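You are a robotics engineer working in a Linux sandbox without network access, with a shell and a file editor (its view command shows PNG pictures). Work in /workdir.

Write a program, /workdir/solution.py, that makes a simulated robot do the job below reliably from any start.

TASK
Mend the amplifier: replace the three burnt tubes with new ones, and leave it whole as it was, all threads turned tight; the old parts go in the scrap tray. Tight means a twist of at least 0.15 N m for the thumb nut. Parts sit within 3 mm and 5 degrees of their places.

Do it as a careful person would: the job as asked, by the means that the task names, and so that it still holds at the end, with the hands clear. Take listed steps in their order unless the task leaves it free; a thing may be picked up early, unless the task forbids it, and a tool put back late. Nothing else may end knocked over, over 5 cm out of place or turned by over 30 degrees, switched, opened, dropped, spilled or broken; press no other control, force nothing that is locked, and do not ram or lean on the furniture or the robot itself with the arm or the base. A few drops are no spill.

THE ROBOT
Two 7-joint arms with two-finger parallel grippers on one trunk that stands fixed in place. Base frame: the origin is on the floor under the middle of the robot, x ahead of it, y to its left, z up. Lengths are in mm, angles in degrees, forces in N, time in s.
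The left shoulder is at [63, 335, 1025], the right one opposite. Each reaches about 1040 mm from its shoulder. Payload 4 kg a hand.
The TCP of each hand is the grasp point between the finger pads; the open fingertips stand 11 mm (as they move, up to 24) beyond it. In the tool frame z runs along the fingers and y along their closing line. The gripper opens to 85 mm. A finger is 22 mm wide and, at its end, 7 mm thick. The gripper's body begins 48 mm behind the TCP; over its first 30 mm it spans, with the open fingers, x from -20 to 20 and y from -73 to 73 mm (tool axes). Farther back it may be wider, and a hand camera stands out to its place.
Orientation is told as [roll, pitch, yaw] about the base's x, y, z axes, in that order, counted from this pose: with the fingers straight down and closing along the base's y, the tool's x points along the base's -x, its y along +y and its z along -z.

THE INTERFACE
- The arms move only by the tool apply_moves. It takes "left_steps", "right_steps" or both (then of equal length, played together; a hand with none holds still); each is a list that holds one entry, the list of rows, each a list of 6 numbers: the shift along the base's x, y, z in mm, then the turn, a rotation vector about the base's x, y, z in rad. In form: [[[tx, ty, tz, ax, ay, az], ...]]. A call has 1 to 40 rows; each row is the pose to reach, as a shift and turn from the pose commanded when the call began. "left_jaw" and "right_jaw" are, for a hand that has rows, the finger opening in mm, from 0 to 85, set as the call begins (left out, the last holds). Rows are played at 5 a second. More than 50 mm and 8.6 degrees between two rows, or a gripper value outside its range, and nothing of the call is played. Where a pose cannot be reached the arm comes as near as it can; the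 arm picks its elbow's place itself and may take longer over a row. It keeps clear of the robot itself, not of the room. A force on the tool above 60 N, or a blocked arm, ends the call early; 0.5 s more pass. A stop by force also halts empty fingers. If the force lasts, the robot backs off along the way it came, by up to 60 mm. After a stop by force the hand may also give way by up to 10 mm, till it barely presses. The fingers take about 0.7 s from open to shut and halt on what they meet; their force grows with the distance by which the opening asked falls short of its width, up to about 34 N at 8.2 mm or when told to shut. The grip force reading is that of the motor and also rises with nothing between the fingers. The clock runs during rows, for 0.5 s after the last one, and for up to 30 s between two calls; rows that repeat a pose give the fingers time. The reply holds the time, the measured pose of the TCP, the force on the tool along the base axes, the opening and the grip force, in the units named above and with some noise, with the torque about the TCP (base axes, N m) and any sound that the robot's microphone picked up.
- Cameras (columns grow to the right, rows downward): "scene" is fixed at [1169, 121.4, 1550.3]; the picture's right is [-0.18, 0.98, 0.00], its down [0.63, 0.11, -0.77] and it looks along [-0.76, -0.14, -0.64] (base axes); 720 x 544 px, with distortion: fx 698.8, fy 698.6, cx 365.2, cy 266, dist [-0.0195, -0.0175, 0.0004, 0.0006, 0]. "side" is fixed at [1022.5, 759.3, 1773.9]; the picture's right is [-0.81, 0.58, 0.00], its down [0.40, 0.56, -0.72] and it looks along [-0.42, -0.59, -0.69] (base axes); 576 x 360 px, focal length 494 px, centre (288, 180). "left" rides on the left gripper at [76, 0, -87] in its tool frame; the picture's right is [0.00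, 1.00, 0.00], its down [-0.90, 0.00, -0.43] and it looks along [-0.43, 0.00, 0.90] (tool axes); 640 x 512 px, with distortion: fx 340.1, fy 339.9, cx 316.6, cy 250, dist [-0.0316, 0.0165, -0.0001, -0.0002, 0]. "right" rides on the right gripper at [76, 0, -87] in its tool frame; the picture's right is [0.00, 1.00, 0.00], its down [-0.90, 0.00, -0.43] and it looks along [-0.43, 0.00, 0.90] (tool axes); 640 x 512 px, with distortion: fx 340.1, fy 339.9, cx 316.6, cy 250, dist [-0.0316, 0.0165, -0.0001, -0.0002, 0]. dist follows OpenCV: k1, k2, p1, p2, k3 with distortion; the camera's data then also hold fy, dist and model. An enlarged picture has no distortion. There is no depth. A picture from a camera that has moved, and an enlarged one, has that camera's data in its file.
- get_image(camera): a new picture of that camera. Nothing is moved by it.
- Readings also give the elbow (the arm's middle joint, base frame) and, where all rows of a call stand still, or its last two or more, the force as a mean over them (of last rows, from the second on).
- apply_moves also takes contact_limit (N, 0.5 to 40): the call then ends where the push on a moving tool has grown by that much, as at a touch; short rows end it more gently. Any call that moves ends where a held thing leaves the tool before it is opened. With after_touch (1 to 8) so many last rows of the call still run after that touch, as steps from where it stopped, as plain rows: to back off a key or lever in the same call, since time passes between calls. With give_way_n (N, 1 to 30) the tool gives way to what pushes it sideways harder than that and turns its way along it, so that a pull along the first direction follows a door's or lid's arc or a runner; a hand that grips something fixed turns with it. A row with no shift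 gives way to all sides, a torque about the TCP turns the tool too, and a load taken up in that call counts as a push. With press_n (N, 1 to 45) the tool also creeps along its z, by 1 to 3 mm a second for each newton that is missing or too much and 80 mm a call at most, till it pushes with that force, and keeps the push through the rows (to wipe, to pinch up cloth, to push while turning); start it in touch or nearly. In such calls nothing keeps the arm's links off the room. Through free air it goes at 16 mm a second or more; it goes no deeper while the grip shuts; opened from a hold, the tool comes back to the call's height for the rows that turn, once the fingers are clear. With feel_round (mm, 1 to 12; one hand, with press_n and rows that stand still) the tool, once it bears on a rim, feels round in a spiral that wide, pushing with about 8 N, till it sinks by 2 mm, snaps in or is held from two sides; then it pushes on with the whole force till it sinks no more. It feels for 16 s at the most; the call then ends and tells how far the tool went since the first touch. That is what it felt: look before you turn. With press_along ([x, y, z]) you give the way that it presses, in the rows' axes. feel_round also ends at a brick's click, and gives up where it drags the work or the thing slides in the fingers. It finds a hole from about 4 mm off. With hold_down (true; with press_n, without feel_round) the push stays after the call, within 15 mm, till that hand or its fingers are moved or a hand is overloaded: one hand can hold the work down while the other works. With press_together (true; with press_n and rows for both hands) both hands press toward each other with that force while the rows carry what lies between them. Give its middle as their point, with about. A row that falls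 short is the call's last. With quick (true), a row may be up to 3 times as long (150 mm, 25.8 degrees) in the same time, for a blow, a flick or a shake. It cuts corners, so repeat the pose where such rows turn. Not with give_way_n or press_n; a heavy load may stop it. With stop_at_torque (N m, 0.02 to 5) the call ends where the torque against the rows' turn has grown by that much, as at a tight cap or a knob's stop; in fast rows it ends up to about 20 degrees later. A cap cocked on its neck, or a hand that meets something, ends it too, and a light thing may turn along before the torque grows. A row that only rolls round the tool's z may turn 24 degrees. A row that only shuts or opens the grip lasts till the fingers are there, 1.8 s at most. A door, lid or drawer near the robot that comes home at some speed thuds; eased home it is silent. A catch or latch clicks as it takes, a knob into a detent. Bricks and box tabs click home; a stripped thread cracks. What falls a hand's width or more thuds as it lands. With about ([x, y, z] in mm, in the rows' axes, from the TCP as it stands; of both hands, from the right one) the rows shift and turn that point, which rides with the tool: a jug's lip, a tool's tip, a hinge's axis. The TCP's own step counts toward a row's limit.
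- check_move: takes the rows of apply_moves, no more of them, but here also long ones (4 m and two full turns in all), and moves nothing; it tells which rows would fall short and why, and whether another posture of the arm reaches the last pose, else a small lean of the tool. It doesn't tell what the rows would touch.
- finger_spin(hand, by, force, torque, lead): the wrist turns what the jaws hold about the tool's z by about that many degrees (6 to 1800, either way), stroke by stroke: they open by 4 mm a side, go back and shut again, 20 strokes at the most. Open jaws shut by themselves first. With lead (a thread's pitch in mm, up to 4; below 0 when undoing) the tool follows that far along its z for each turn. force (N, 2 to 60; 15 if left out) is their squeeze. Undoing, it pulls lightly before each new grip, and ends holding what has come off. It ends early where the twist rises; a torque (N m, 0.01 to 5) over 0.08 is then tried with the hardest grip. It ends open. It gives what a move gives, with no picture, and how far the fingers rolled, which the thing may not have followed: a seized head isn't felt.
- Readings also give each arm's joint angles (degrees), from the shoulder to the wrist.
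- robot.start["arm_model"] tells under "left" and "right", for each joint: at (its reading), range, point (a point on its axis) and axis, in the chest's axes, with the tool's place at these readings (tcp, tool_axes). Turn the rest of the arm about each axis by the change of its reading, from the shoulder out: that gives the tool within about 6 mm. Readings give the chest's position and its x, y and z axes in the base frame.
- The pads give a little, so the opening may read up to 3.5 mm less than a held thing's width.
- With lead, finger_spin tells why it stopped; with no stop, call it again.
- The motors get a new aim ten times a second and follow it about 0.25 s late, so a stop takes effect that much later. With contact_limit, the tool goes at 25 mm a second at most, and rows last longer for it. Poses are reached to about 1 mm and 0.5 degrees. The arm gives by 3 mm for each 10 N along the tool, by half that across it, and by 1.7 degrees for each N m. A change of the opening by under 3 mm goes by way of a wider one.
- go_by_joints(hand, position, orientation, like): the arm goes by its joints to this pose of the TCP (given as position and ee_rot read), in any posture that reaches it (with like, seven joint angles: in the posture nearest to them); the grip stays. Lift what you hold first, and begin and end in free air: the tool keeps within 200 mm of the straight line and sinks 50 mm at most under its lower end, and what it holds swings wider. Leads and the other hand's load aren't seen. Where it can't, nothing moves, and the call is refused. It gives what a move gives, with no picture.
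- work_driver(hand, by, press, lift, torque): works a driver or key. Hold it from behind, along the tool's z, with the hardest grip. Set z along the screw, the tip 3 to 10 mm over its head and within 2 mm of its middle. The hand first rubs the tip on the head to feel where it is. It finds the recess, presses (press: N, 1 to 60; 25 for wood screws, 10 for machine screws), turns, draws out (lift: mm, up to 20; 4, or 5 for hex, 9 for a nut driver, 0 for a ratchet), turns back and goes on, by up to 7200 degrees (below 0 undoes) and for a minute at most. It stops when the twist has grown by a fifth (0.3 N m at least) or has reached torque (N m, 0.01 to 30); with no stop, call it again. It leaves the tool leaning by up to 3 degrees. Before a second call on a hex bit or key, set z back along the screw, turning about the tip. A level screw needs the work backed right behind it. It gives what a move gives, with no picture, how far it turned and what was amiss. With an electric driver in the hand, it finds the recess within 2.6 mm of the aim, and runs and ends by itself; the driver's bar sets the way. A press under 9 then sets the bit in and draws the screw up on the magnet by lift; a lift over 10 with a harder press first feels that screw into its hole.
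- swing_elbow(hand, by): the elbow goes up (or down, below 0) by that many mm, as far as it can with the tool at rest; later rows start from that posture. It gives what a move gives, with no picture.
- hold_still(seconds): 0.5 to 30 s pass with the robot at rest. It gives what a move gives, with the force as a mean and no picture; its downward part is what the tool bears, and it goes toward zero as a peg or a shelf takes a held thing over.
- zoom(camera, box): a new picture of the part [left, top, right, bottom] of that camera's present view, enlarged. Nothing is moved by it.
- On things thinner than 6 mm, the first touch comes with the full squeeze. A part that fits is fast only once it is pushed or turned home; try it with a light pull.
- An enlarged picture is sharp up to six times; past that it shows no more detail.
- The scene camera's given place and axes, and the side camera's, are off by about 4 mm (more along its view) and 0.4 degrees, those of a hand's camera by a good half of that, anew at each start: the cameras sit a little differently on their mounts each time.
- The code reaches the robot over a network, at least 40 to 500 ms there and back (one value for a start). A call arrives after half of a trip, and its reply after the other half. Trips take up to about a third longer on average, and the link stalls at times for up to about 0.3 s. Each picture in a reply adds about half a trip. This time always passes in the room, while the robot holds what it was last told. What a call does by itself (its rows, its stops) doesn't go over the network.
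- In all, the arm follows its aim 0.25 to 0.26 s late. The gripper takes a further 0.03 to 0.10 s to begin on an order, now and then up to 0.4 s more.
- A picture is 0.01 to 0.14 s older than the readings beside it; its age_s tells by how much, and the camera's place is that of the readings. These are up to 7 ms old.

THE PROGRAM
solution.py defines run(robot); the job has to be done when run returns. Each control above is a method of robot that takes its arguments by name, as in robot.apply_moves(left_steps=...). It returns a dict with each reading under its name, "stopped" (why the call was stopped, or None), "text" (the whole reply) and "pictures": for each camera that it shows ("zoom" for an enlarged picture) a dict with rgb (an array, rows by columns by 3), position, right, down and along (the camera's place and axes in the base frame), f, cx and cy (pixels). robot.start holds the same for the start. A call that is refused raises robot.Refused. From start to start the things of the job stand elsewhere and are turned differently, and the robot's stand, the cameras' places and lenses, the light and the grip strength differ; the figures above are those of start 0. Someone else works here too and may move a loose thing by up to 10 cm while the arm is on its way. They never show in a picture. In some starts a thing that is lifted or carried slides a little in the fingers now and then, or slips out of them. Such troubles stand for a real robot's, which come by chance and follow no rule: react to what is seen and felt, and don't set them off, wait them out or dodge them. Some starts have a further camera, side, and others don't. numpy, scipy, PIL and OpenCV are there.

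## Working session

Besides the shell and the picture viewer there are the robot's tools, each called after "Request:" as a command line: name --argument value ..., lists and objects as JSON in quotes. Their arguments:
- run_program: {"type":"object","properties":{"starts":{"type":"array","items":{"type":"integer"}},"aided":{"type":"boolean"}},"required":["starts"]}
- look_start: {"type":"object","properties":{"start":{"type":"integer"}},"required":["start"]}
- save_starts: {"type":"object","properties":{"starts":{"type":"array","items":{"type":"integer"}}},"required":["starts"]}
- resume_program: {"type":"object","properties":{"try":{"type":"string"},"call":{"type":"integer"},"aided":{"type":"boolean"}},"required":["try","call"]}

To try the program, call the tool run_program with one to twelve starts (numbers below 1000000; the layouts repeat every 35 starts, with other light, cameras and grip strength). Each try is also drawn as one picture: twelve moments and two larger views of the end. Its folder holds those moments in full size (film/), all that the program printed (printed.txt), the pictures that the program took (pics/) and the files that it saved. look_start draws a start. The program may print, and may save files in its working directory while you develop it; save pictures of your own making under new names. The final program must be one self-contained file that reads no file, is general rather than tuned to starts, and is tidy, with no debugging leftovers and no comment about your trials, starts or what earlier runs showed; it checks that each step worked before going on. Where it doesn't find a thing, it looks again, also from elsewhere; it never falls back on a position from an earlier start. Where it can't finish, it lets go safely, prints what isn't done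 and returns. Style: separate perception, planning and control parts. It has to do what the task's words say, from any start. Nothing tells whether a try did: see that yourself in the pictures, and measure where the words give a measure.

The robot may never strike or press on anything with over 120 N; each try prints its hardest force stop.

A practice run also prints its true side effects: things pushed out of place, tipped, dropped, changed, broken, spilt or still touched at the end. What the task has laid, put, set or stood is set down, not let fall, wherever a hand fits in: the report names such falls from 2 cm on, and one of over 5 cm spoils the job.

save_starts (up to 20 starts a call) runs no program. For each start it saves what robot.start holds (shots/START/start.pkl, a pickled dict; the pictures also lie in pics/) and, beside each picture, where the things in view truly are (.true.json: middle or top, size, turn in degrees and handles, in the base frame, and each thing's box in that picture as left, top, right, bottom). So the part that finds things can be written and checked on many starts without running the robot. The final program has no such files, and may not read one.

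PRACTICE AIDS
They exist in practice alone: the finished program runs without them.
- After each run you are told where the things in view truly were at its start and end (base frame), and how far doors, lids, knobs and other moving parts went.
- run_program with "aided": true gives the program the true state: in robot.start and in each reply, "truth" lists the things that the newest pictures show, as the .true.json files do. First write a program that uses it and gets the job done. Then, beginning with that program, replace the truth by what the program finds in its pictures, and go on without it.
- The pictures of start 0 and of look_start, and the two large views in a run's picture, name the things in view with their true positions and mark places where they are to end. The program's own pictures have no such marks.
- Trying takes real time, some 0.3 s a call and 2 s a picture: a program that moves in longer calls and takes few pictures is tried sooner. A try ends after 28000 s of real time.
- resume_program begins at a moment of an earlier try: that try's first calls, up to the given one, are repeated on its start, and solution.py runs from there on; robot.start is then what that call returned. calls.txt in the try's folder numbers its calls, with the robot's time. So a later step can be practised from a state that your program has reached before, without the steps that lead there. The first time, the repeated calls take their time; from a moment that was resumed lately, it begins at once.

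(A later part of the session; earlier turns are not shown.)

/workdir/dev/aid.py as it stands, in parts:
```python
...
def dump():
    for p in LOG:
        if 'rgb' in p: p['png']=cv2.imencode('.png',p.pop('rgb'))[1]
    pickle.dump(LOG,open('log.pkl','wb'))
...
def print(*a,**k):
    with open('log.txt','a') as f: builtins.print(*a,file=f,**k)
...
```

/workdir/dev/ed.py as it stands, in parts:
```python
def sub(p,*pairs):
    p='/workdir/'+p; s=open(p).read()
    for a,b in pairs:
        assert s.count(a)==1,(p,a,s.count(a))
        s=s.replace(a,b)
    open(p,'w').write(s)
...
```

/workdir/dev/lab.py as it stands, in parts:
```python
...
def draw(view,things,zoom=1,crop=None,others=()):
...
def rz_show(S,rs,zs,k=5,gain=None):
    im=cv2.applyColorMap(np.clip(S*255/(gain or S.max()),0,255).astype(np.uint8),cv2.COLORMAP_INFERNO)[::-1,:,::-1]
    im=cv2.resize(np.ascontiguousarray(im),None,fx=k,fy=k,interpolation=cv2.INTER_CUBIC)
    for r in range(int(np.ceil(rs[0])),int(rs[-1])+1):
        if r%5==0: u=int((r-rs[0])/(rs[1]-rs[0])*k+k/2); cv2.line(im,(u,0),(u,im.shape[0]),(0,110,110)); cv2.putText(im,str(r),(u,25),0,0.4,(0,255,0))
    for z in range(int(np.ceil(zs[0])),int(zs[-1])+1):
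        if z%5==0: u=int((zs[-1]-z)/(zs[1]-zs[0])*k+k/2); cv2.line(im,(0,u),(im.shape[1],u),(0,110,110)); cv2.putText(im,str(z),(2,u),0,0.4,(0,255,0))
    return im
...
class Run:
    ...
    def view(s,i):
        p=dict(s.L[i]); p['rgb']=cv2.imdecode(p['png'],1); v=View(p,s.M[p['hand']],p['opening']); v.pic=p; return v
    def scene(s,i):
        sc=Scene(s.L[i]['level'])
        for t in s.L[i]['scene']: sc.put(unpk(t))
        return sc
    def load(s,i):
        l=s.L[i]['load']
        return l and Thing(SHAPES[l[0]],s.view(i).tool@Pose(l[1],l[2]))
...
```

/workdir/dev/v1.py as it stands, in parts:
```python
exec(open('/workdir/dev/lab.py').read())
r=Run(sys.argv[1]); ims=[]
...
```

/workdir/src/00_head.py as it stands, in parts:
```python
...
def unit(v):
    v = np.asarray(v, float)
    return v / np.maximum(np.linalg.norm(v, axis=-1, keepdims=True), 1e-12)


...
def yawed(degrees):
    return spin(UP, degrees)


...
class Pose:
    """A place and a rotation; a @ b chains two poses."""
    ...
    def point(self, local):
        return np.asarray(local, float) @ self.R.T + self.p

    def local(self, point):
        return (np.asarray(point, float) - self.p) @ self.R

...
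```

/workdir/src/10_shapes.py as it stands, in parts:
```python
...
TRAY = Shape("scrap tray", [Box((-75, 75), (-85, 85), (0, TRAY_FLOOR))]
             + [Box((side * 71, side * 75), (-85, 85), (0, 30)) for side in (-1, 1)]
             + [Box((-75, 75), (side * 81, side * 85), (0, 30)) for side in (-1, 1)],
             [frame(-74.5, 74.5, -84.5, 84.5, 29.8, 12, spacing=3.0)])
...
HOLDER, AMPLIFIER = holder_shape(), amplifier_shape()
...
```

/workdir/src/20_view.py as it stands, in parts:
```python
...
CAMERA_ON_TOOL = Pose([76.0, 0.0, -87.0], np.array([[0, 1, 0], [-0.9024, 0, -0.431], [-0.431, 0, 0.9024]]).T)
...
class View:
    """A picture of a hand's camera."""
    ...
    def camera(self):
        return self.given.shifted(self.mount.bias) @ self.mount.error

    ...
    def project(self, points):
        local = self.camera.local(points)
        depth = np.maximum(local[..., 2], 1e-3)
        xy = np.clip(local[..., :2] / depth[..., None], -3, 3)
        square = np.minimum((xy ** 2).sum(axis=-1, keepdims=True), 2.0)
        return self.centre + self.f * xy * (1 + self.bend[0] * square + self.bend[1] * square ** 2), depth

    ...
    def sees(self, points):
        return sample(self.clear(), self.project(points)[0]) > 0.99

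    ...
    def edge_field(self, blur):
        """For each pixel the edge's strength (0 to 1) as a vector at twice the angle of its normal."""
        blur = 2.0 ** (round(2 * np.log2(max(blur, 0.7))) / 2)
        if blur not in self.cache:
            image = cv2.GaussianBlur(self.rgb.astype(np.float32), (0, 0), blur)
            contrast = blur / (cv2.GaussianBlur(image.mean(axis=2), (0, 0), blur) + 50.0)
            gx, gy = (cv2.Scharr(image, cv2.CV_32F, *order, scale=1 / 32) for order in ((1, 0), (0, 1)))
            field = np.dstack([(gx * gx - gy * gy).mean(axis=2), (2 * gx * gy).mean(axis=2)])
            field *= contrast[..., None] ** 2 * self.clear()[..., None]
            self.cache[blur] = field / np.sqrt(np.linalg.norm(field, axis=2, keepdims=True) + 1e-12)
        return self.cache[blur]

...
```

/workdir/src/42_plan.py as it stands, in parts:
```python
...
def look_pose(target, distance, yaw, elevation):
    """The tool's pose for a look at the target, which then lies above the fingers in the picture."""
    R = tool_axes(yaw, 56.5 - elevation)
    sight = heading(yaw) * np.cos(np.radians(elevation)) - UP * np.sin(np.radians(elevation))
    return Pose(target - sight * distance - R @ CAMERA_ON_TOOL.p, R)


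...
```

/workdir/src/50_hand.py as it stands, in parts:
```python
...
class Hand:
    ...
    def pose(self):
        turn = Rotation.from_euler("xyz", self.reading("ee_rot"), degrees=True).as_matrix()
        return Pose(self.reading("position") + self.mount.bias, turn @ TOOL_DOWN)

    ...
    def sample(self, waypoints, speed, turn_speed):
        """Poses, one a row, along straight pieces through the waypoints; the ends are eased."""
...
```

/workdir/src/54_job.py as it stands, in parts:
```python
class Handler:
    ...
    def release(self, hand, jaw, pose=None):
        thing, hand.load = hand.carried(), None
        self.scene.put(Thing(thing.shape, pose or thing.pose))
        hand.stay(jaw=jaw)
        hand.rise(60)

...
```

View /workdir/m.png

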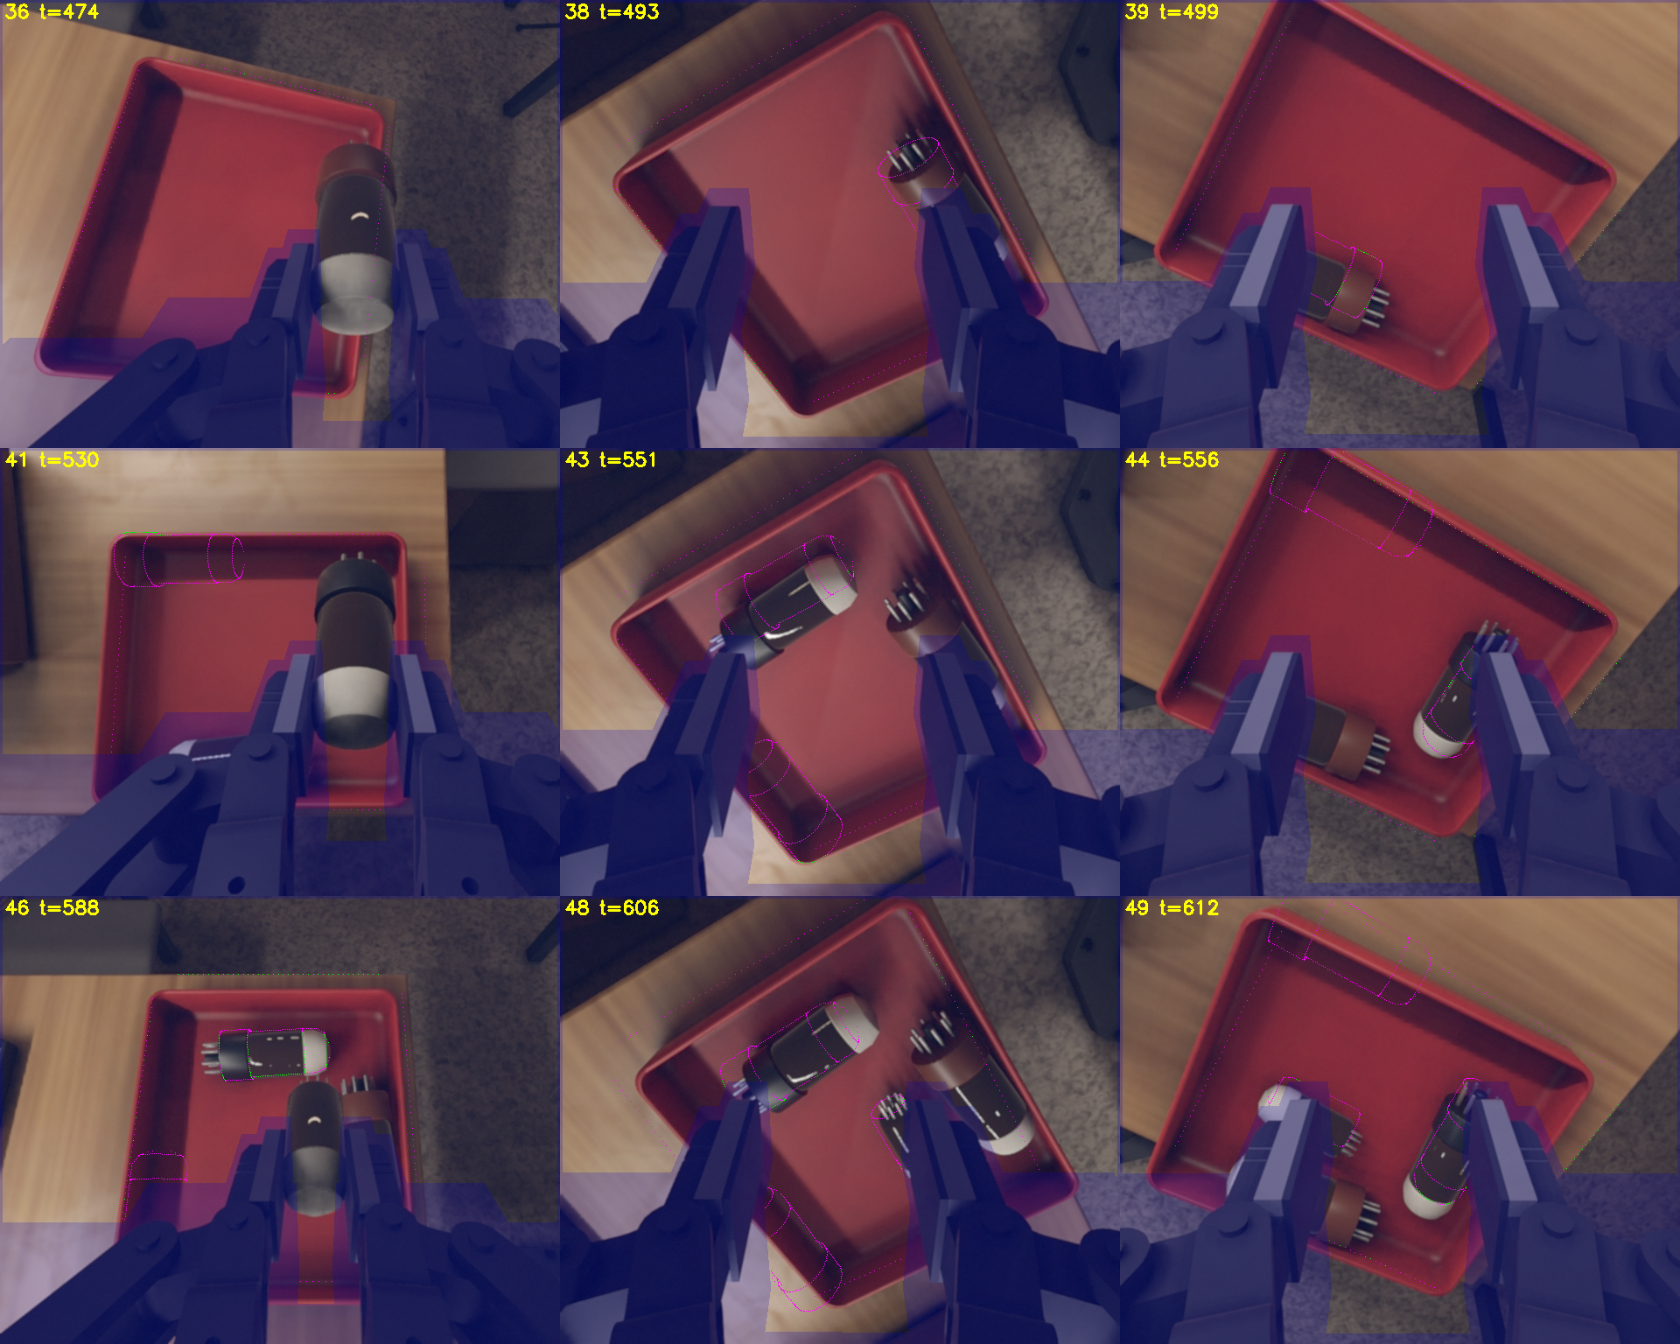

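```bash
cd /workdir && for d in runs/019_*; do echo "== $d"; grep -h "find#.* new\|find#.*scrap tray\|find#.*holder\|confirm.*scrap tray" $d/log.txt | cut -c1-150; done
```

```text
== runs/019_start100
121  find#28 3s scrap tray <scrap tray [ 569.  -390.1  814.9] tilt0 b2.1 s0.55 >
121  find#28 12s tube holder <tube holder [631.2 165.3 812.8] tilt0 b13.5 s0.74 >
121  find#28 4s new rectifier tube <new rectifier tube [751.4 110.1 839.7] tilt0 b-0.0 s0.57 >
121  find#28 1s new power tube <new power tube [533.7 275.7 837.3] tilt0 b0.0 s0.69 >
121  find#28 8s new preamp tube <new preamp tube [562.2  67.5 810.4] tilt91 b-169.0 s0.42 >
480  confirm#36 <scrap tray [ 571.  -390.   814.9] tilt0 b2.0 s0.69 > moved [ 2.   0.2 -0. ]
546  confirm#41 <scrap tray [ 571.  -389.9  814.9] tilt0 b2.0 s0.49 > moved [-0.   0.1  0. ]
621  confirm#46 <scrap tray [ 568.3 -389.8  814.9] tilt0 b2.2 s0.58 > moved [-2.6  0.2  0. ]
687  find#53 1s new power tube <new power tube [533.6 276.1 837.6] tilt0 b-0.0 s0.70 >
782  find#61 1s new rectifier tube <new rectifier tube [751.  110.4 839.5] tilt0 b0.0 s0.64 >
860  find#69 6s new preamp tube <new preamp tube [562.3  67.5 810. ] tilt91 b-169.2 s0.49 >
944  find#74 3s new preamp tube <new preamp tube [644.9 320.9 810.7] tilt90 b150.1 s0.50 >
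== runs/019_start38
165  find#28 3s scrap tray <scrap tray [ 595.2 -429.4  814.9] tilt0 b-2.7 s0.55 >
165  find#28 11s tube holder <tube holder [608.2 103.6 812.4] tilt0 b1.9 s0.67 >
165  find#28 2s new rectifier tube <new rectifier tube [511.1 138.  839.5] tilt0 b-0.0 s0.60 >
165  find#28 1s new power tube <new power tube [680.6 247.3 837. ] tilt0 b-0.0 s0.52 >
165  find#28 1s new preamp tube <new preamp tube [562.3 247.  826.2] tilt0 b0.0 s0.45 >
530  confirm#36 <scrap tray [ 595.7 -429.   815. ] tilt0 b-2.6 s0.61 > moved [0.5 0.4 0.1]
590  confirm#41 <scrap tray [ 595.7 -428.9  815.1] tilt0 b-2.6 s0.68 > moved [ 0.1 -0.  -0. ]
658  confirm#46 <scrap tray [ 595.9 -428.9  815.1] tilt0 b-2.6 s0.66 > moved [ 0.2  0.  -0. ]
712  find#53 1s new rectifier tube <new rectifier tube [511.7 138.2 839.3] tilt0 b0.0 s0.58 >
814  find#61 2s new power tube <new power tube [681.  247.  837.6] tilt0 b-0.0 s0.66 >
919  find#69 2s new preamp tube <new preamp tube [562.5 246.8 826.2] tilt0 b0.0 s0.54 >
== runs/019_start40
140  find#28 3s scrap tray <scrap tray [ 664.6 -367.8  816.2] tilt0 b-11.7 s0.65 >
140  find#28 13s tube holder <tube holder [633.9 162.  813.6] tilt0 b12.3 s0.57 >
140  find#28 2s new rectifier tube <new rectifier tube [623.1 122.9 854.4] tilt0 b-0.0 s0.52 >
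140  find#28 2s new power tube <new power tube [714.  296.9 838.4] tilt0 b-0.0 s0.55 >
140  find#28 2s new preamp tube <new preamp tube [783.8 -71.6 827.7] tilt0 b0.0 s0.42 >
515  confirm#37 <scrap tray [ 662.1 -366.1  816.2] tilt0 b-11.8 s0.59 > moved [-2.4  1.8 -0. ]
576  confirm#42 <scrap tray [ 662.7 -364.3  816.3] tilt0 b-11.6 s0.59 > moved [0.6 1.8 0. ]
643  confirm#47 <scrap tray [ 662.6 -364.5  816.2] tilt0 b-11.7 s0.66 > moved [-0.1 -0.2 -0.1]
706  find#54 1s new power tube <new power tube [713.8 296.5 839. ] tilt0 b-0.0 s0.69 >
806  find#62 2s new rectifier tube <new rectifier tube [623.1 122.8 854.6] tilt0 b0.0 s0.54 >
895  find#70 2s new preamp tube <new preamp tube [783.4 -71.9 827.5] tilt0 b0.0 s0.52 >
== runs/019_start43
175  find#28 3s scrap tray <scrap tray [ 657.  -392.   815.2] tilt0 b-1.0 s0.50 >
175  find#28 12s tube holder <tube holder [694.2 108.2 813.3] tilt0 b-0.4 s0.76 >
175  find#28 3s new rectifier tube <new rectifier tube [748.  -32.6 839.5] tilt0 b-0.0 s0.49 >
175  find#28 1s new power tube <new power tube [575.4  52.1 837.6] tilt0 b-0.0 s0.62 >
175  find#28 3s new preamp tube <new preamp tube [737.2 227.4 826.7] tilt0 b0.0 s0.41 >
552  confirm#37 <scrap tray [ 659.8 -391.6  815.2] tilt0 b-1.0 s0.66 > moved [2.8 0.4 0. ]
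614  confirm#42 <scrap tray [ 660.5 -391.8  815.2] tilt0 b-1.0 s0.61 > moved [ 0.7 -0.3  0. ]
686  confirm#47 <scrap tray [ 660.1 -392.   815.3] tilt0 b-1.0 s0.61 > moved [-0.4 -0.2  0. ]
748  find#54 2s new power tube <new power tube [574.9  52.1 837.8] tilt0 b0.0 s0.68 >
834  find#62 2s new rectifier tube <new rectifier tube [747.7 -32.1 839.8] tilt0 b0.0 s0.60 >
945  find#70 2s new preamp tube <new preamp tube [737.2 228.2 826.2] tilt0 b-0.0 s0.60 >
== runs/019_start45
98  find#26 3s scrap tray <scrap tray [ 694.8 -396.9  814.7] tilt0 b2.3 s0.60 >
98  find#26 12s tube holder <tube holder [732.2 208.4 812.4] tilt0 b-6.6 s0.71 >
98  find#26 4s new rectifier tube <new rectifier tube [654.1 281.5 839.1] tilt0 b0.0 s0.59 >
98  find#26 1s new power tube <new power tube [589.9  78.5 837.1] tilt0 b-0.0 s0.64 >
98  find#26 2s new preamp tube <new preamp tube [708.7 110.1 826.2] tilt0 b0.0 s0.50 >
440  confirm#34 <scrap tray [ 694.5 -394.2  814.7] tilt0 b2.4 s0.58 > moved [-0.3  2.7 -0. ]
495  confirm#39 <scrap tray [ 696.4 -394.4  814.9] tilt0 b2.1 s0.66 > moved [-0.  -0.3  0.1]
559  confirm#44 <scrap tray [ 696.6 -394.4  815. ] tilt0 b2.3 s0.60 > moved [ 0.4 -0.4 -0. ]
616  find#51 2s new power tube <new power tube [589.9  78.5 837.1] tilt0 b-0.0 s0.69 >
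697  find#59 1s new rectifier tube <new rectifier tube [654.1 281.4 839.2] tilt0 b0.0 s0.65 >
780  find#67 2s new preamp tube <new preamp tube [708.8 110.4 826. ] tilt0 b0.0 s0.56 >
== runs/019_start52
152  find#28 3s scrap tray <scrap tray [ 606.8 -427.1  815.4] tilt0 b-6.8 s0.50 >
152  find#28 12s tube holder <tube holder [615.3 122.4 813.5] tilt0 b14.0 s0.73 >
152  find#28 3s new rectifier tube <new rectifier tube [714.4 120.  839.9] tilt0 b-0.0 s0.65 >
152  find#28 2s new power tube <new power tube [627.4  46.2 851.9] tilt0 b-0.0 s0.60 >
152  find#28 1s new preamp tube <new preamp tube [507.6  82.8 826.8] tilt0 b0.0 s0.59 >
505  confirm#37 <scrap tray [ 607.6 -426.9  815.5] tilt0 b-6.8 s0.68 > moved [0.8 0.2 0.1]
564  confirm#42 <scrap tray [ 607.7 -426.7  815.6] tilt0 b-6.8 s0.63 > moved [0.1 0.2 0.1]
632  confirm#47 <scrap tray [ 607.9 -426.8  815.6] tilt0 b-6.8 s0.69 > moved [ 0.2 -0.1  0. ]
696  find#54 1s new rectifier tube <new rectifier tube [714.5 120.  839.5] tilt0 b-0.0 s0.64 >
768  find#62 2s new power tube <new power tube [627.2  46.2 851.7] tilt0 b0.0 s0.65 >
864  find#70 2s new preamp tube <new preamp tube [507.5  83.  826.7] tilt0 b-0.0 s0.60 >
== runs/019_start53
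120  find#28 3s scrap tray <scrap tray [ 588.  -386.7  816.4] tilt0 b0.0 s0.53 >
120  find#28 12s tube holder <tube holder [654.7 164.4 814. ] tilt0 b-0.0 s0.69 >
120  find#28 2s new rectifier tube <new rectifier tube [582.7 158.2 840.9] tilt0 b-0.0 s0.57 >
120  find#28 2s new power tube <new power tube [648.1 313.4 838.8] tilt0 b0.0 s0.57 >
120  find#28 2s new preamp tube <new preamp tube [726.2 111.1 827.5] tilt0 b-0.0 s0.45 >
474  confirm#36 <scrap tray [ 588.9 -394.1  816.4] tilt0 b-0.0 s0.59 > moved [ 0.9 -7.4  0. ]
530  confirm#41 <scrap tray [ 588.  -394.1  816.4] tilt0 b0.0 s0.32 > moved [-0.9  0.  -0. ]
588  confirm#46 <scrap tray [ 588.7 -394.   816.4] tilt0 b0.0 s0.48 > moved [0.7 0.  0. ]
641  find#53 1s new rectifier tube <new rectifier tube [583.3 158.2 840.6] tilt0 b0.0 s0.61 >
716  find#61 2s new power tube <new power tube [648.1 313.  838.9] tilt0 b-0.0 s0.70 >
806  find#69 2s new preamp tube <new preamp tube [725.9 111.2 827.9] tilt0 b0.0 s0.58 >
== runs/019_start55
151  find#27 3s scrap tray <scrap tray [ 582.2 -429.8  814.1] tilt0 b-7.3 s0.48 >
151  find#27 13s tube holder <tube holder [570.  147.1 812.6] tilt0 b-3.0 s0.63 >
151  find#27 4s new rectifier tube <new rectifier tube [683.   37.3 839. ] tilt0 b0.0 s0.47 >
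151  find#27 1s new power tube <new power tube [536.6 252.8 837.2] tilt0 b-0.0 s0.54 >
151  find#27 2s new preamp tube <new preamp tube [546.4  31.4 825.7] tilt0 b0.0 s0.44 >
522  confirm#36 <scrap tray [ 584.  -429.   814.2] tilt0 b-8.2 s0.60 > moved [1.9 0.8 0. ]
582  confirm#41 <scrap tray [ 584.6 -428.7  814.2] tilt0 b-8.2 s0.54 > moved [0.5 0.4 0. ]
648  confirm#46 <scrap tray [ 584.4 -428.9  814.1] tilt0 b-8.1 s0.62 > moved [ 0.2 -1.1 -0. ]
705  find#53 1s new power tube <new power tube [536.1 252.8 837. ] tilt0 b0.0 s0.60 >
795  find#61 1s new rectifier tube <new rectifier tube [683.3  37.6 838.9] tilt0 b0.0 s0.55 >
874  find#69 2s new preamp tube <new preamp tube [545.8  31.2 825.6] tilt0 b0.0 s0.57 >
== runs/019_start81
159  find#28 3s scrap tray <scrap tray [ 652.9 -323.3  815.8] tilt0 b-5.3 s0.59 >
159  find#28 13s tube holder <tube holder [654.1 214.6 813. ] tilt0 b0.1 s0.63 >
159  find#28 11s new rectifier tube <new rectifier tube [ 773.7 -195.5  817.2] tilt88 b-2.4 s0.18 >
159  find#28 1s new power tube <new power tube [590.7 206.2 837.7] tilt0 b-0.0 s0.51 >
159  find#28 2s new preamp tube <new preamp tube [721.3 240.  826.8] tilt0 b-0.0 s0.40 >
159  find#28 38s new rectifier tube <new rectifier tube [593.3 167.6 822.1] tilt104 b-139.5 s0.34 >
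524  confirm#36 <scrap tray [ 650.8 -322.2  815.8] tilt0 b-5.0 s0.56 > moved [-2.   1.1 -0. ]
584  confirm#41 <scrap tray [ 653.  -320.   815.8] tilt0 b-5.1 s0.67 > moved [ 2.2  2.2 -0. ]
649  confirm#46 <scrap tray [ 653.  -320.   815.7] tilt0 b-5.1 s0.63 > moved [ 0. -0. -0.]
705  find#53 2s new power tube <new power tube [590.9 206.4 838. ] tilt0 b0.0 s0.61 >
800  find#61 2s new preamp tube <new preamp tube [721.3 239.7 827.1] tilt0 b-0.0 s0.53 >
922  find#69 18s new rectifier tube <new rectifier tube [534.4 214.6 817.2] tilt90 b-123.3 s0.47 > <new rectifier tube [554.   90.4 866.2] tilt95 b-17
== runs/019_start85
126  find#28 3s scrap tray <scrap tray [ 622.2 -397.3  815.6] tilt0 b-9.1 s0.57 >
126  find#28 12s tube holder <tube holder [661.5 110.2 813.3] tilt0 b-3.2 s0.69 >
126  find#28 10s new rectifier tube <new rectifier tube [560.  144.2 816.4] tilt91 b177.5 s0.41 >
126  find#28 1s new power tube <new power tube [697.9 254.3 838. ] tilt0 b0.0 s0.64 >
126  find#28 2s new preamp tube <new preamp tube [629.7 225.5 826.9] tilt0 b0.0 s0.53 >
488  confirm#36 <scrap tray [ 622.7 -397.6  815.6] tilt0 b-9.1 s0.61 > moved [ 0.5 -0.4 -0. ]
550  confirm#41 <scrap tray [ 621.  -394.6  815.6] tilt0 b-8.9 s0.67 > moved [-1.8  3.1  0. ]
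615  confirm#46 <scrap tray [ 623.3 -397.9  815.6] tilt0 b-9.1 s0.73 > moved [ 2.3 -3.4 -0. ]
674  find#53 2s new power tube <new power tube [697.8 254.4 838.6] tilt0 b-0.0 s0.64 >
772  find#61 2s new preamp tube <new preamp tube [629.6 225.4 827.3] tilt0 b0.0 s0.62 >
870  find#69 22s new rectifier tube <new rectifier tube [560.1 144.2 816.6] tilt90 b177.5 s0.46 >
```

```bash
cd /workdir && for d in runs/019_*; do echo "== $d"; grep -h "inhand" $d/log.txt | awk '{print}' | sed 's/prior.*//' | cut -c1-150 | awk '{ if ($0 !~ /ang0\.[0-9]/) print }'; grep -h "find#.* burnt" $d/log.txt | cut -c1-110;  done
```

```text
== runs/019_start100
621  inhand#47 <burnt preamp tube [ 544.3 -345.9  902.7] tilt51 b178.7 s0.40 > foot [ 1.   0.  -0.1] ang1.7 
1080  inhand#83 <guard [549.9 -81.  968.4] tilt2 b-10.9 s0.43 > foot [ 2.8 -0.1  2.5] ang1.4 
511  find#40 2s burnt rectifier tube <burnt rectifier tube [ 618.6 -410.9  819.3] tilt90 b-82.5 s0.45 >
571  find#45 2s burnt rectifier tube <burnt rectifier tube [ 618.7 -410.9  819.1] tilt90 b-82.5 s0.45 >
571  find#45 4s burnt power tube <burnt power tube [ 599.4 -444.9  841. ] tilt0 b0.0 s0.17 > <burnt power tube
660  find#50 2s burnt rectifier tube <burnt rectifier tube [ 618.3 -410.8  819.4] tilt90 b-82.5 s0.46 >
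660  find#50 4s burnt power tube <burnt power tube [ 521.2 -379.8  819.8] tilt91 b106.5 s0.23 > <burnt power t
660  find#50 2s burnt preamp tube <burnt preamp tube [ 548.6 -328.3  814.7] tilt92 b166.3 s0.40 >
== runs/019_start38
561  find#40 4s burnt rectifier tube <burnt rectifier tube [ 642.2 -409.8  820. ] tilt91 b90.3 s0.19 > <burnt 
620  find#45 3s burnt rectifier tube <burnt rectifier tube [ 550.7 -355.8  819.9] tilt92 b179.1 s0.19 > <burnt
620  find#45 2s burnt power tube <burnt power tube [ 537.6 -446.2  819.4] tilt92 b-93.9 s0.57 >
684  find#50 2s burnt rectifier tube <burnt rectifier tube [ 650.  -452.2  819.2] tilt89 b-90.6 s0.51 >
684  find#50 2s burnt power tube <burnt power tube [ 537.6 -446.3  819.3] tilt92 b-93.7 s0.57 >
684  find#50 3s burnt preamp tube <burnt preamp tube [ 528.7 -493.9  815.2] tilt92 b177.1 s0.19 > <burnt pream
== runs/019_start40
544  find#41 3s burnt rectifier tube <burnt rectifier tube [ 657.2 -416.9  821.2] tilt91 b169.5 s0.57 >
604  find#46 3s burnt rectifier tube <burnt rectifier tube [ 657.  -417.1  821.3] tilt91 b169.7 s0.59 >
604  find#46 3s burnt power tube
673  find#51 2s burnt rectifier tube <burnt rectifier tube [ 657.4 -417.   821.2] tilt91 b169.8 s0.55 >
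673  find#51 3s burnt power tube
673  find#51 2s burnt preamp tube <burnt preamp tube [ 650.7 -376.   816.1] tilt89 b169.7 s0.54 >
== runs/019_start43
580  find#41 5s burnt rectifier tube <burnt rectifier tube [ 699.6 -385.7  819. ] tilt86 b-91.7 s0.31 > <burnt
647  find#46 4s burnt rectifier tube
647  find#46 2s burnt power tube <burnt power tube [ 602.7 -408.   819.1] tilt91 b-94.4 s0.52 >
716  find#51 4s burnt rectifier tube <burnt rectifier tube [ 700.4 -385.3  818.5] tilt87 b-91.2 s0.33 > <burnt
716  find#51 2s burnt power tube <burnt power tube [ 603.3 -407.4  819.2] tilt91 b-94.3 s0.53 >
716  find#51 2s burnt preamp tube <burnt preamp tube [ 764.8 -461.2  813.4] tilt92 b-90.1 s0.25 > <burnt pream
== runs/019_start45
559  inhand#45 <burnt preamp tube [ 696.5 -439.8  903.1] tilt49 b-177.3 s0.38 > foot [ 0.2  0.  -0.3] ang3.0 
466  find#38 2s burnt rectifier tube <burnt rectifier tube [ 650.6 -377.3  819.3] tilt92 b92.1 s0.49 >
520  find#43 4s burnt rectifier tube <burnt rectifier tube [ 650.3 -377.   819.6] tilt92 b92.6 s0.51 >
520  find#43 4s burnt power tube <burnt power tube [ 811.1 -369.2  818.1] tilt93 b89.2 s0.26 > <burnt power tu
587  find#48 4s burnt rectifier tube <burnt rectifier tube [ 650.9 -377.2  819.4] tilt92 b92.3 s0.53 >
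587  find#48 4s burnt power tube <burnt power tube [ 811.6 -364.2  818. ] tilt92 b89.1 s0.23 > <burnt power tu
587  find#48 2s burnt preamp tube <burnt preamp tube [ 689.7 -436.3  813.9] tilt88 b-177.7 s0.50 >
== runs/019_start52
564  inhand#43 <burnt power tube [ 652.4 -445.5  911.3] tilt47 b-98.4 s0.53 > foot [-3.7  0.  -0.1] ang4.8 
535  find#41 3s burnt rectifier tube <burnt rectifier tube [ 549.3 -443.4  820. ] tilt92 b-96.5 s0.50 >
593  find#46 3s burnt rectifier tube <burnt rectifier tube [ 549.6 -443.1  820.5] tilt91 b-96.1 s0.51 >
593  find#46 2s burnt power tube <burnt power tube [ 662.4 -450.9  818.6] tilt91 b-94.8 s0.51 >
662  find#51 3s burnt rectifier tube <burnt rectifier tube [ 549.1 -443.7  819.6] tilt91 b-96.2 s0.52 >
662  find#51 2s burnt power tube <burnt power tube [ 662.1 -450.9  818.4] tilt91 b-94.8 s0.55 >
662  find#51 2s burnt preamp tube <burnt preamp tube [ 603.2 -461.4  814.6] tilt88 b-97.6 s0.50 >
== runs/019_start53
588  inhand#47 <burnt preamp tube [ 565.4 -367.3  902. ] tilt60 b90.1 s0.40 > foot [ 1.1 -0.2 -1.6] ang2.2 
904  inhand#76 <guard [ 607.5 -102.   970.6] tilt2 b11.6 s0.43 > foot [ 0.8 -0.3  2.4] ang1.7 
499  find#40 4s burnt rectifier tube <burnt rectifier tube [ 651.5 -334.7  820. ] tilt90 b-89.2 s0.18 >
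556  find#45 4s burnt rectifier tube <burnt rectifier tube [ 488.3 -331.   820.9] tilt92 b-89.8 s0.23 > <burnt
556  find#45 2s burnt power tube <burnt power tube [ 593.4 -431.5  820. ] tilt92 b-175.8 s0.49 >
612  find#50 4s burnt rectifier tube <burnt rectifier tube [ 486.6 -348.5  821.2] tilt92 b91.2 s0.21 >
612  find#50 3s burnt power tube <burnt power tube [ 574.3 -430.7  819. ] tilt88 b7.4 s0.30 > <burnt power tub
612  find#50 3s burnt preamp tube <burnt preamp tube [ 509.4 -290.6  816.3] tilt92 b3.9 s0.27 > <burnt preamp 
== runs/019_start55
551  find#40 2s burnt rectifier tube <burnt rectifier tube [ 630.  -460.1  818.6] tilt91 b-93.0 s0.47 >
609  find#45 2s burnt rectifier tube <burnt rectifier tube [ 630.3 -460.1  818.9] tilt91 b-93.2 s0.48 >
609  find#45 3s burnt power tube <burnt power tube [ 583.1 -380.5  818.7] tilt91 b-6.8 s0.33 > <burnt power tu
678  find#50 3s burnt rectifier tube <burnt rectifier tube [ 630.2 -460.1  818.9] tilt91 b-93.2 s0.51 >
678  find#50 4s burnt power tube <burnt power tube [ 510.2 -492.2  814.9] tilt91 b-2.8 s0.15 >
678  find#50 2s burnt preamp tube <burnt preamp tube [ 556.5 -452.2  813.8] tilt88 b-97.7 s0.47 >
== runs/019_start81
838  inhand#63 <new preamp tube [608.  -72.4 913. ] tilt2 b45.7 s0.40 > foot [ 1.3 -0.2 -3.3] ang1.9 
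553  find#40 3s burnt rectifier tube <burnt rectifier tube [ 644.7 -372.3  820.5] tilt92 b177.8 s0.55 >
612  find#45 2s burnt rectifier tube <burnt rectifier tube [ 644.8 -372.2  820.5] tilt91 b177.8 s0.57 >
612  find#45 4s burnt power tube <burnt power tube [ 739.2 -372.5  818. ] tilt93 b87.5 s0.25 > <burnt power tu
677  find#50 3s burnt rectifier tube <burnt rectifier tube [ 645.4 -372.3  820.2] tilt91 b178.0 s0.57 >
677  find#50 3s burnt power tube
677  find#50 1s burnt preamp tube <burnt preamp tube [ 640.6 -327.   815.5] tilt89 b176.4 s0.52 >
== runs/019_start85
615  inhand#47 <burnt preamp tube [ 593.9 -418.5  901.2] tilt58 b-98.7 s0.32 > foot [ 0.3 -0.  -1.5] ang3.5 
518  find#40 3s burnt rectifier tube <burnt rectifier tube [ 668.4 -425.2  820.8] tilt90 b-96.5 s0.52 >
576  find#45 2s burnt rectifier tube <burnt rectifier tube [ 668.3 -425.4  820.4] tilt90 b-96.2 s0.53 >
576  find#45 3s burnt power tube <burnt power tube [ 606.6 -363.5  820.1] tilt92 b171.2 s0.46 >
644  find#50 3s burnt rectifier tube <burnt rectifier tube [ 668.3 -425.2  820.6] tilt90 b-96.5 s0.56 >
644  find#50 3s burnt power tube <burnt power tube [ 549.2 -452.6  817.3] tilt92 b-8.7 s0.18 > <burnt power tu
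644  find#50 1s burnt preamp tube <burnt preamp tube [ 594.4 -423.8  816. ] tilt90 b-99.3 s0.52 >
```

```bash
cd /workdir && cat > dev/v2.py <<'E'
exec(open('/workdir/dev/lab.py').read())
r=Run(sys.argv[1]); ims=[]
for i in map(int,sys.argv[2:]):
    v=r.view(i); sc=r.scene(i)
    im=draw(v,[]); cv2.putText(im,f"{i} {r.L[i]['tag'][-34:]}",(5,20),0,0.7,(255,255,0),2); ims.append(cv2.resize(im,(420,336)))
while len(ims)%4: ims.append(ims[0]*0)
cv2.imwrite('/workdir/m.png',np.vstack([np.hstack(ims[k:k+4]) for k in range(0,len(ims),4)])[...,::-1])
p=look_pose(np.array([600,0,800.]),250,0,62); print((p@CAMERA_ON_TOOL).local([600,0,800]))
E
python dev/v2.py 019_start81 2 3 4 5 50 51 52 66 67 68 56 57
```

```text
[  0.    34.67 247.6 ]
```

View /workdir/m.png

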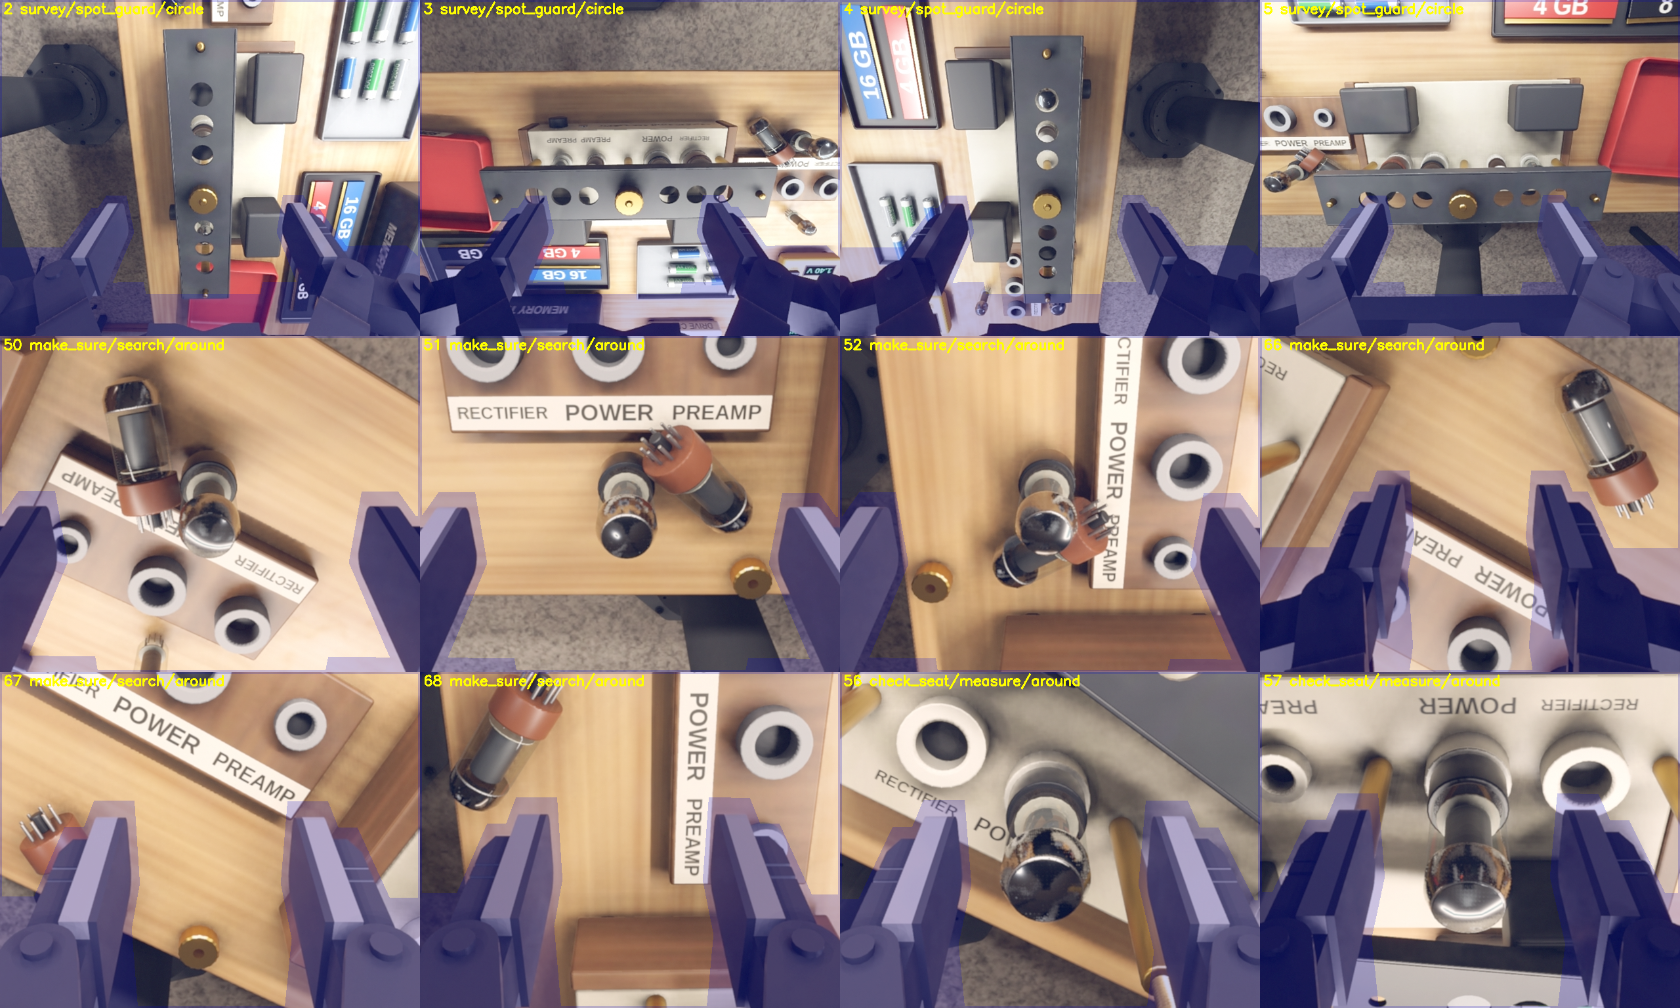

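```bash
cd /workdir && cat > dev/y1.py <<'E'
exec(open('/workdir/dev/lab.py').read())
items=[]
for d in sorted(glob.glob('/workdir/runs/018_*')+glob.glob('/workdir/runs/017_*')):
    r=Run(d)
    for i,p in enumerate(r.L):
        t=[u for u in p['truth'] or [] if u['name']=='scrap tray' and 'centre' in u]
        if t and TRAY.name in [s[0] for s in p['scene']] and ('review' in p['tag'] or 'recheck' in p['tag']):
            u=t[0]; v=r.view(i); sc=r.scene(i)
            if np.linalg.norm(v.camera.p-u['centre'])<330:
                if not items: print(u)
                off=sc[AMPLIFIER].pose.p*0
                items.append((v,Pose([u['centre'][0],u['centre'][1],800],yawed(u['turn']+90)) if 'turn' in u else None,u))
print(len(items)); pickle.dump([(v.pic,v.mount,u) for v,_,u in items],open('/tmp/tray.pkl','wb'))
E
python dev/y1.py
```

```text
{'name': 'scrap tray', 'centre': [625.0, -281.0, 815.0], 'size': [170.0, 150.0, 30.0], 'yaw': -82.0, 'tilt': 0, 'foot_top_z': [800.0, 830.0]}
176
```

```bash
cd /workdir && cat > dev/y2.py <<'E'
exec(open('/workdir/dev/lab.py').read())
items=[]
for pic,m,u in pickle.load(open('/tmp/tray.pkl','rb')):
    v=View(pic,m,pic['opening'])
    items.append((v,Pose([u['centre'][0]-0.4,u['centre'][1]-0.5,pic['level']],yawed(u['yaw']+90))))
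# offset from the outer wall x height, all four sides; split by whether the camera is inside or outside of that wall
offs=np.arange(-14,5,0.2); zs=np.arange(-2,36,0.2); S={}
for v,pose in items[::2]:
    for yaw,half,length in((0,75,60),(180,75,60),(90,85,50),(270,85,50)):
        side=pose@Pose([0,0,0],yawed(yaw)); O,Z,T=np.meshgrid(offs,zs,np.linspace(-length,length,9))
        P=side.point(np.stack([half+O,T,Z],-1)); tan=side.R[:,1]
        uv,dep=v.project(P); n=unit(v.project(P+0.1*tan)[0]-uv)[...,::-1]*[-1,1]
        f=sample(v.edge_field(0.3*v.f[0]/np.median(dep)),uv); d=np.stack([n[...,0]**2-n[...,1]**2,2*n[...,0]*n[...,1]],-1)
        sz=np.linalg.norm(f,axis=-1)+1e-9; q=np.clip((f*d).sum(-1)/sz,0,1)**3*sz/(sz+0.045); m=v.sees(P)
        e=side.local(v.camera.p); k=int(np.digitize(np.degrees(np.arctan2(e[0]-half,e[2]-30)),[-30,-15,0]))
        a=S.setdefault(k,[0,1e-6]); a[0]=a[0]+(q*m).sum(-1); a[1]=a[1]+m.sum(-1)
    v.release()
ims=[rz_show(S[k][0]/S[k][1],offs,zs,3,0.7) for k in sorted(S)]+[rz_show(sum(S[k][0] for k in S)/sum(S[k][1] for k in S),offs,zs,3,0.7)]
cv2.imwrite('/workdir/m.png',np.hstack(ims)[...,::-1]); print({k:S[k][1].max() for k in S})
E
python dev/y2.py
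```

```text
Traceback (most recent call last):
  File "/workdir/dev/y2.py", line 13, in <module>
    f=sample(v.edge_field(0.3*v.f[0]/np.median(dep)),uv); d=np.stack([n[...,0]**2-n[...,1]**2,2*n[...,0]*n[...,1]],-1)
             ~~~~~~~~~~~~^^^^^^^^^^^^^^^^^^^^^^^^^^^
  File "/workdir/src/20_view.py", line 100, in edge_field
    image = cv2.GaussianBlur(self.rgb.astype(np.float32), (0, 0), blur)
cv2.error: std::bad_alloc
```

View /workdir/m.png

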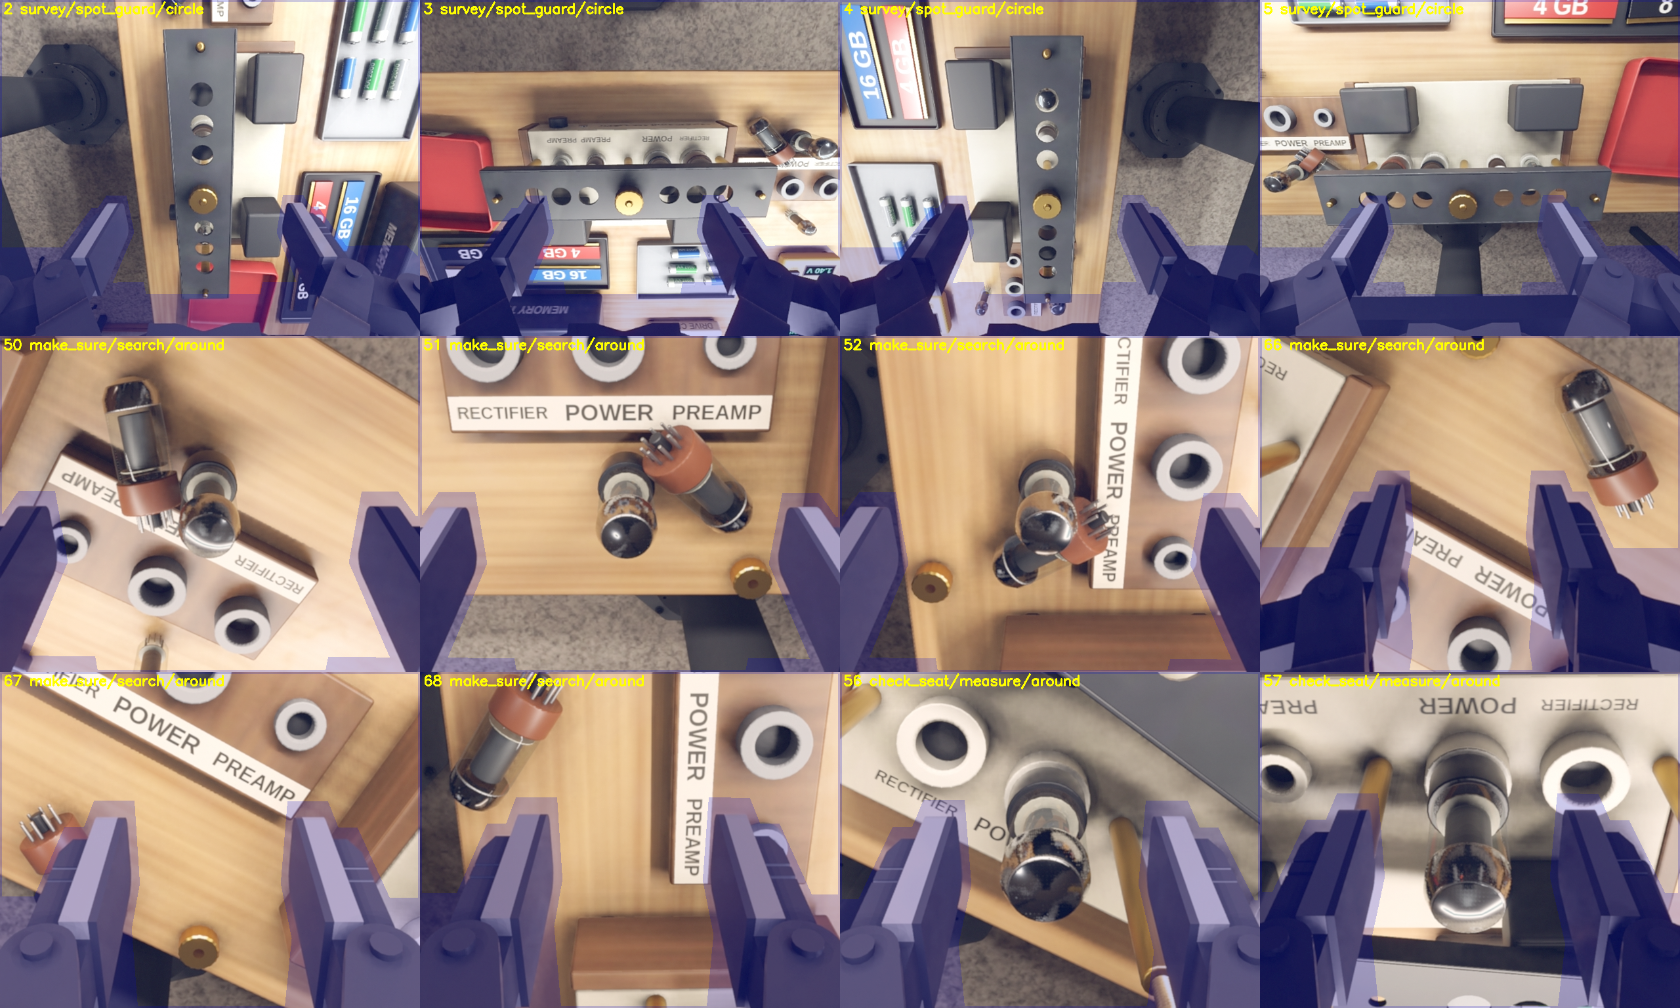

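```bash
cd /workdir && python - <<'E'
import sys; sys.path.insert(0,'dev')
from ed import sub
sub('src/20_view.py',("blur = 2.0 ** (round(2 * np.log2(max(blur, 0.7))) / 2)","blur = 2.0 ** (round(2 * np.log2(np.clip(blur, 0.7, 23.0))) / 2)"))
E
cat dev/ed.py; python dev/y2.py
```

```text
def sub(p,*pairs):
    p='/workdir/'+p; s=open(p).read()
    for a,b in pairs:
        assert s.count(a)==1,(p,a,s.count(a))
        s=s.replace(a,b)
    open(p,'w').write(s)
def between(p,a,b,new):
    p='/workdir/'+p; s=open(p).read(); assert s.count(a)==1,(a,s.count(a)); i=s.index(a); j=s.index(b,i+1) if b else len(s)
    open(p,'w').write(s[:i]+new+s[j:])
{1: np.float64(489.000001), 0: np.float64(605.000001), 2: np.float64(454.000001), 3: np.float64(471.000001)}
```

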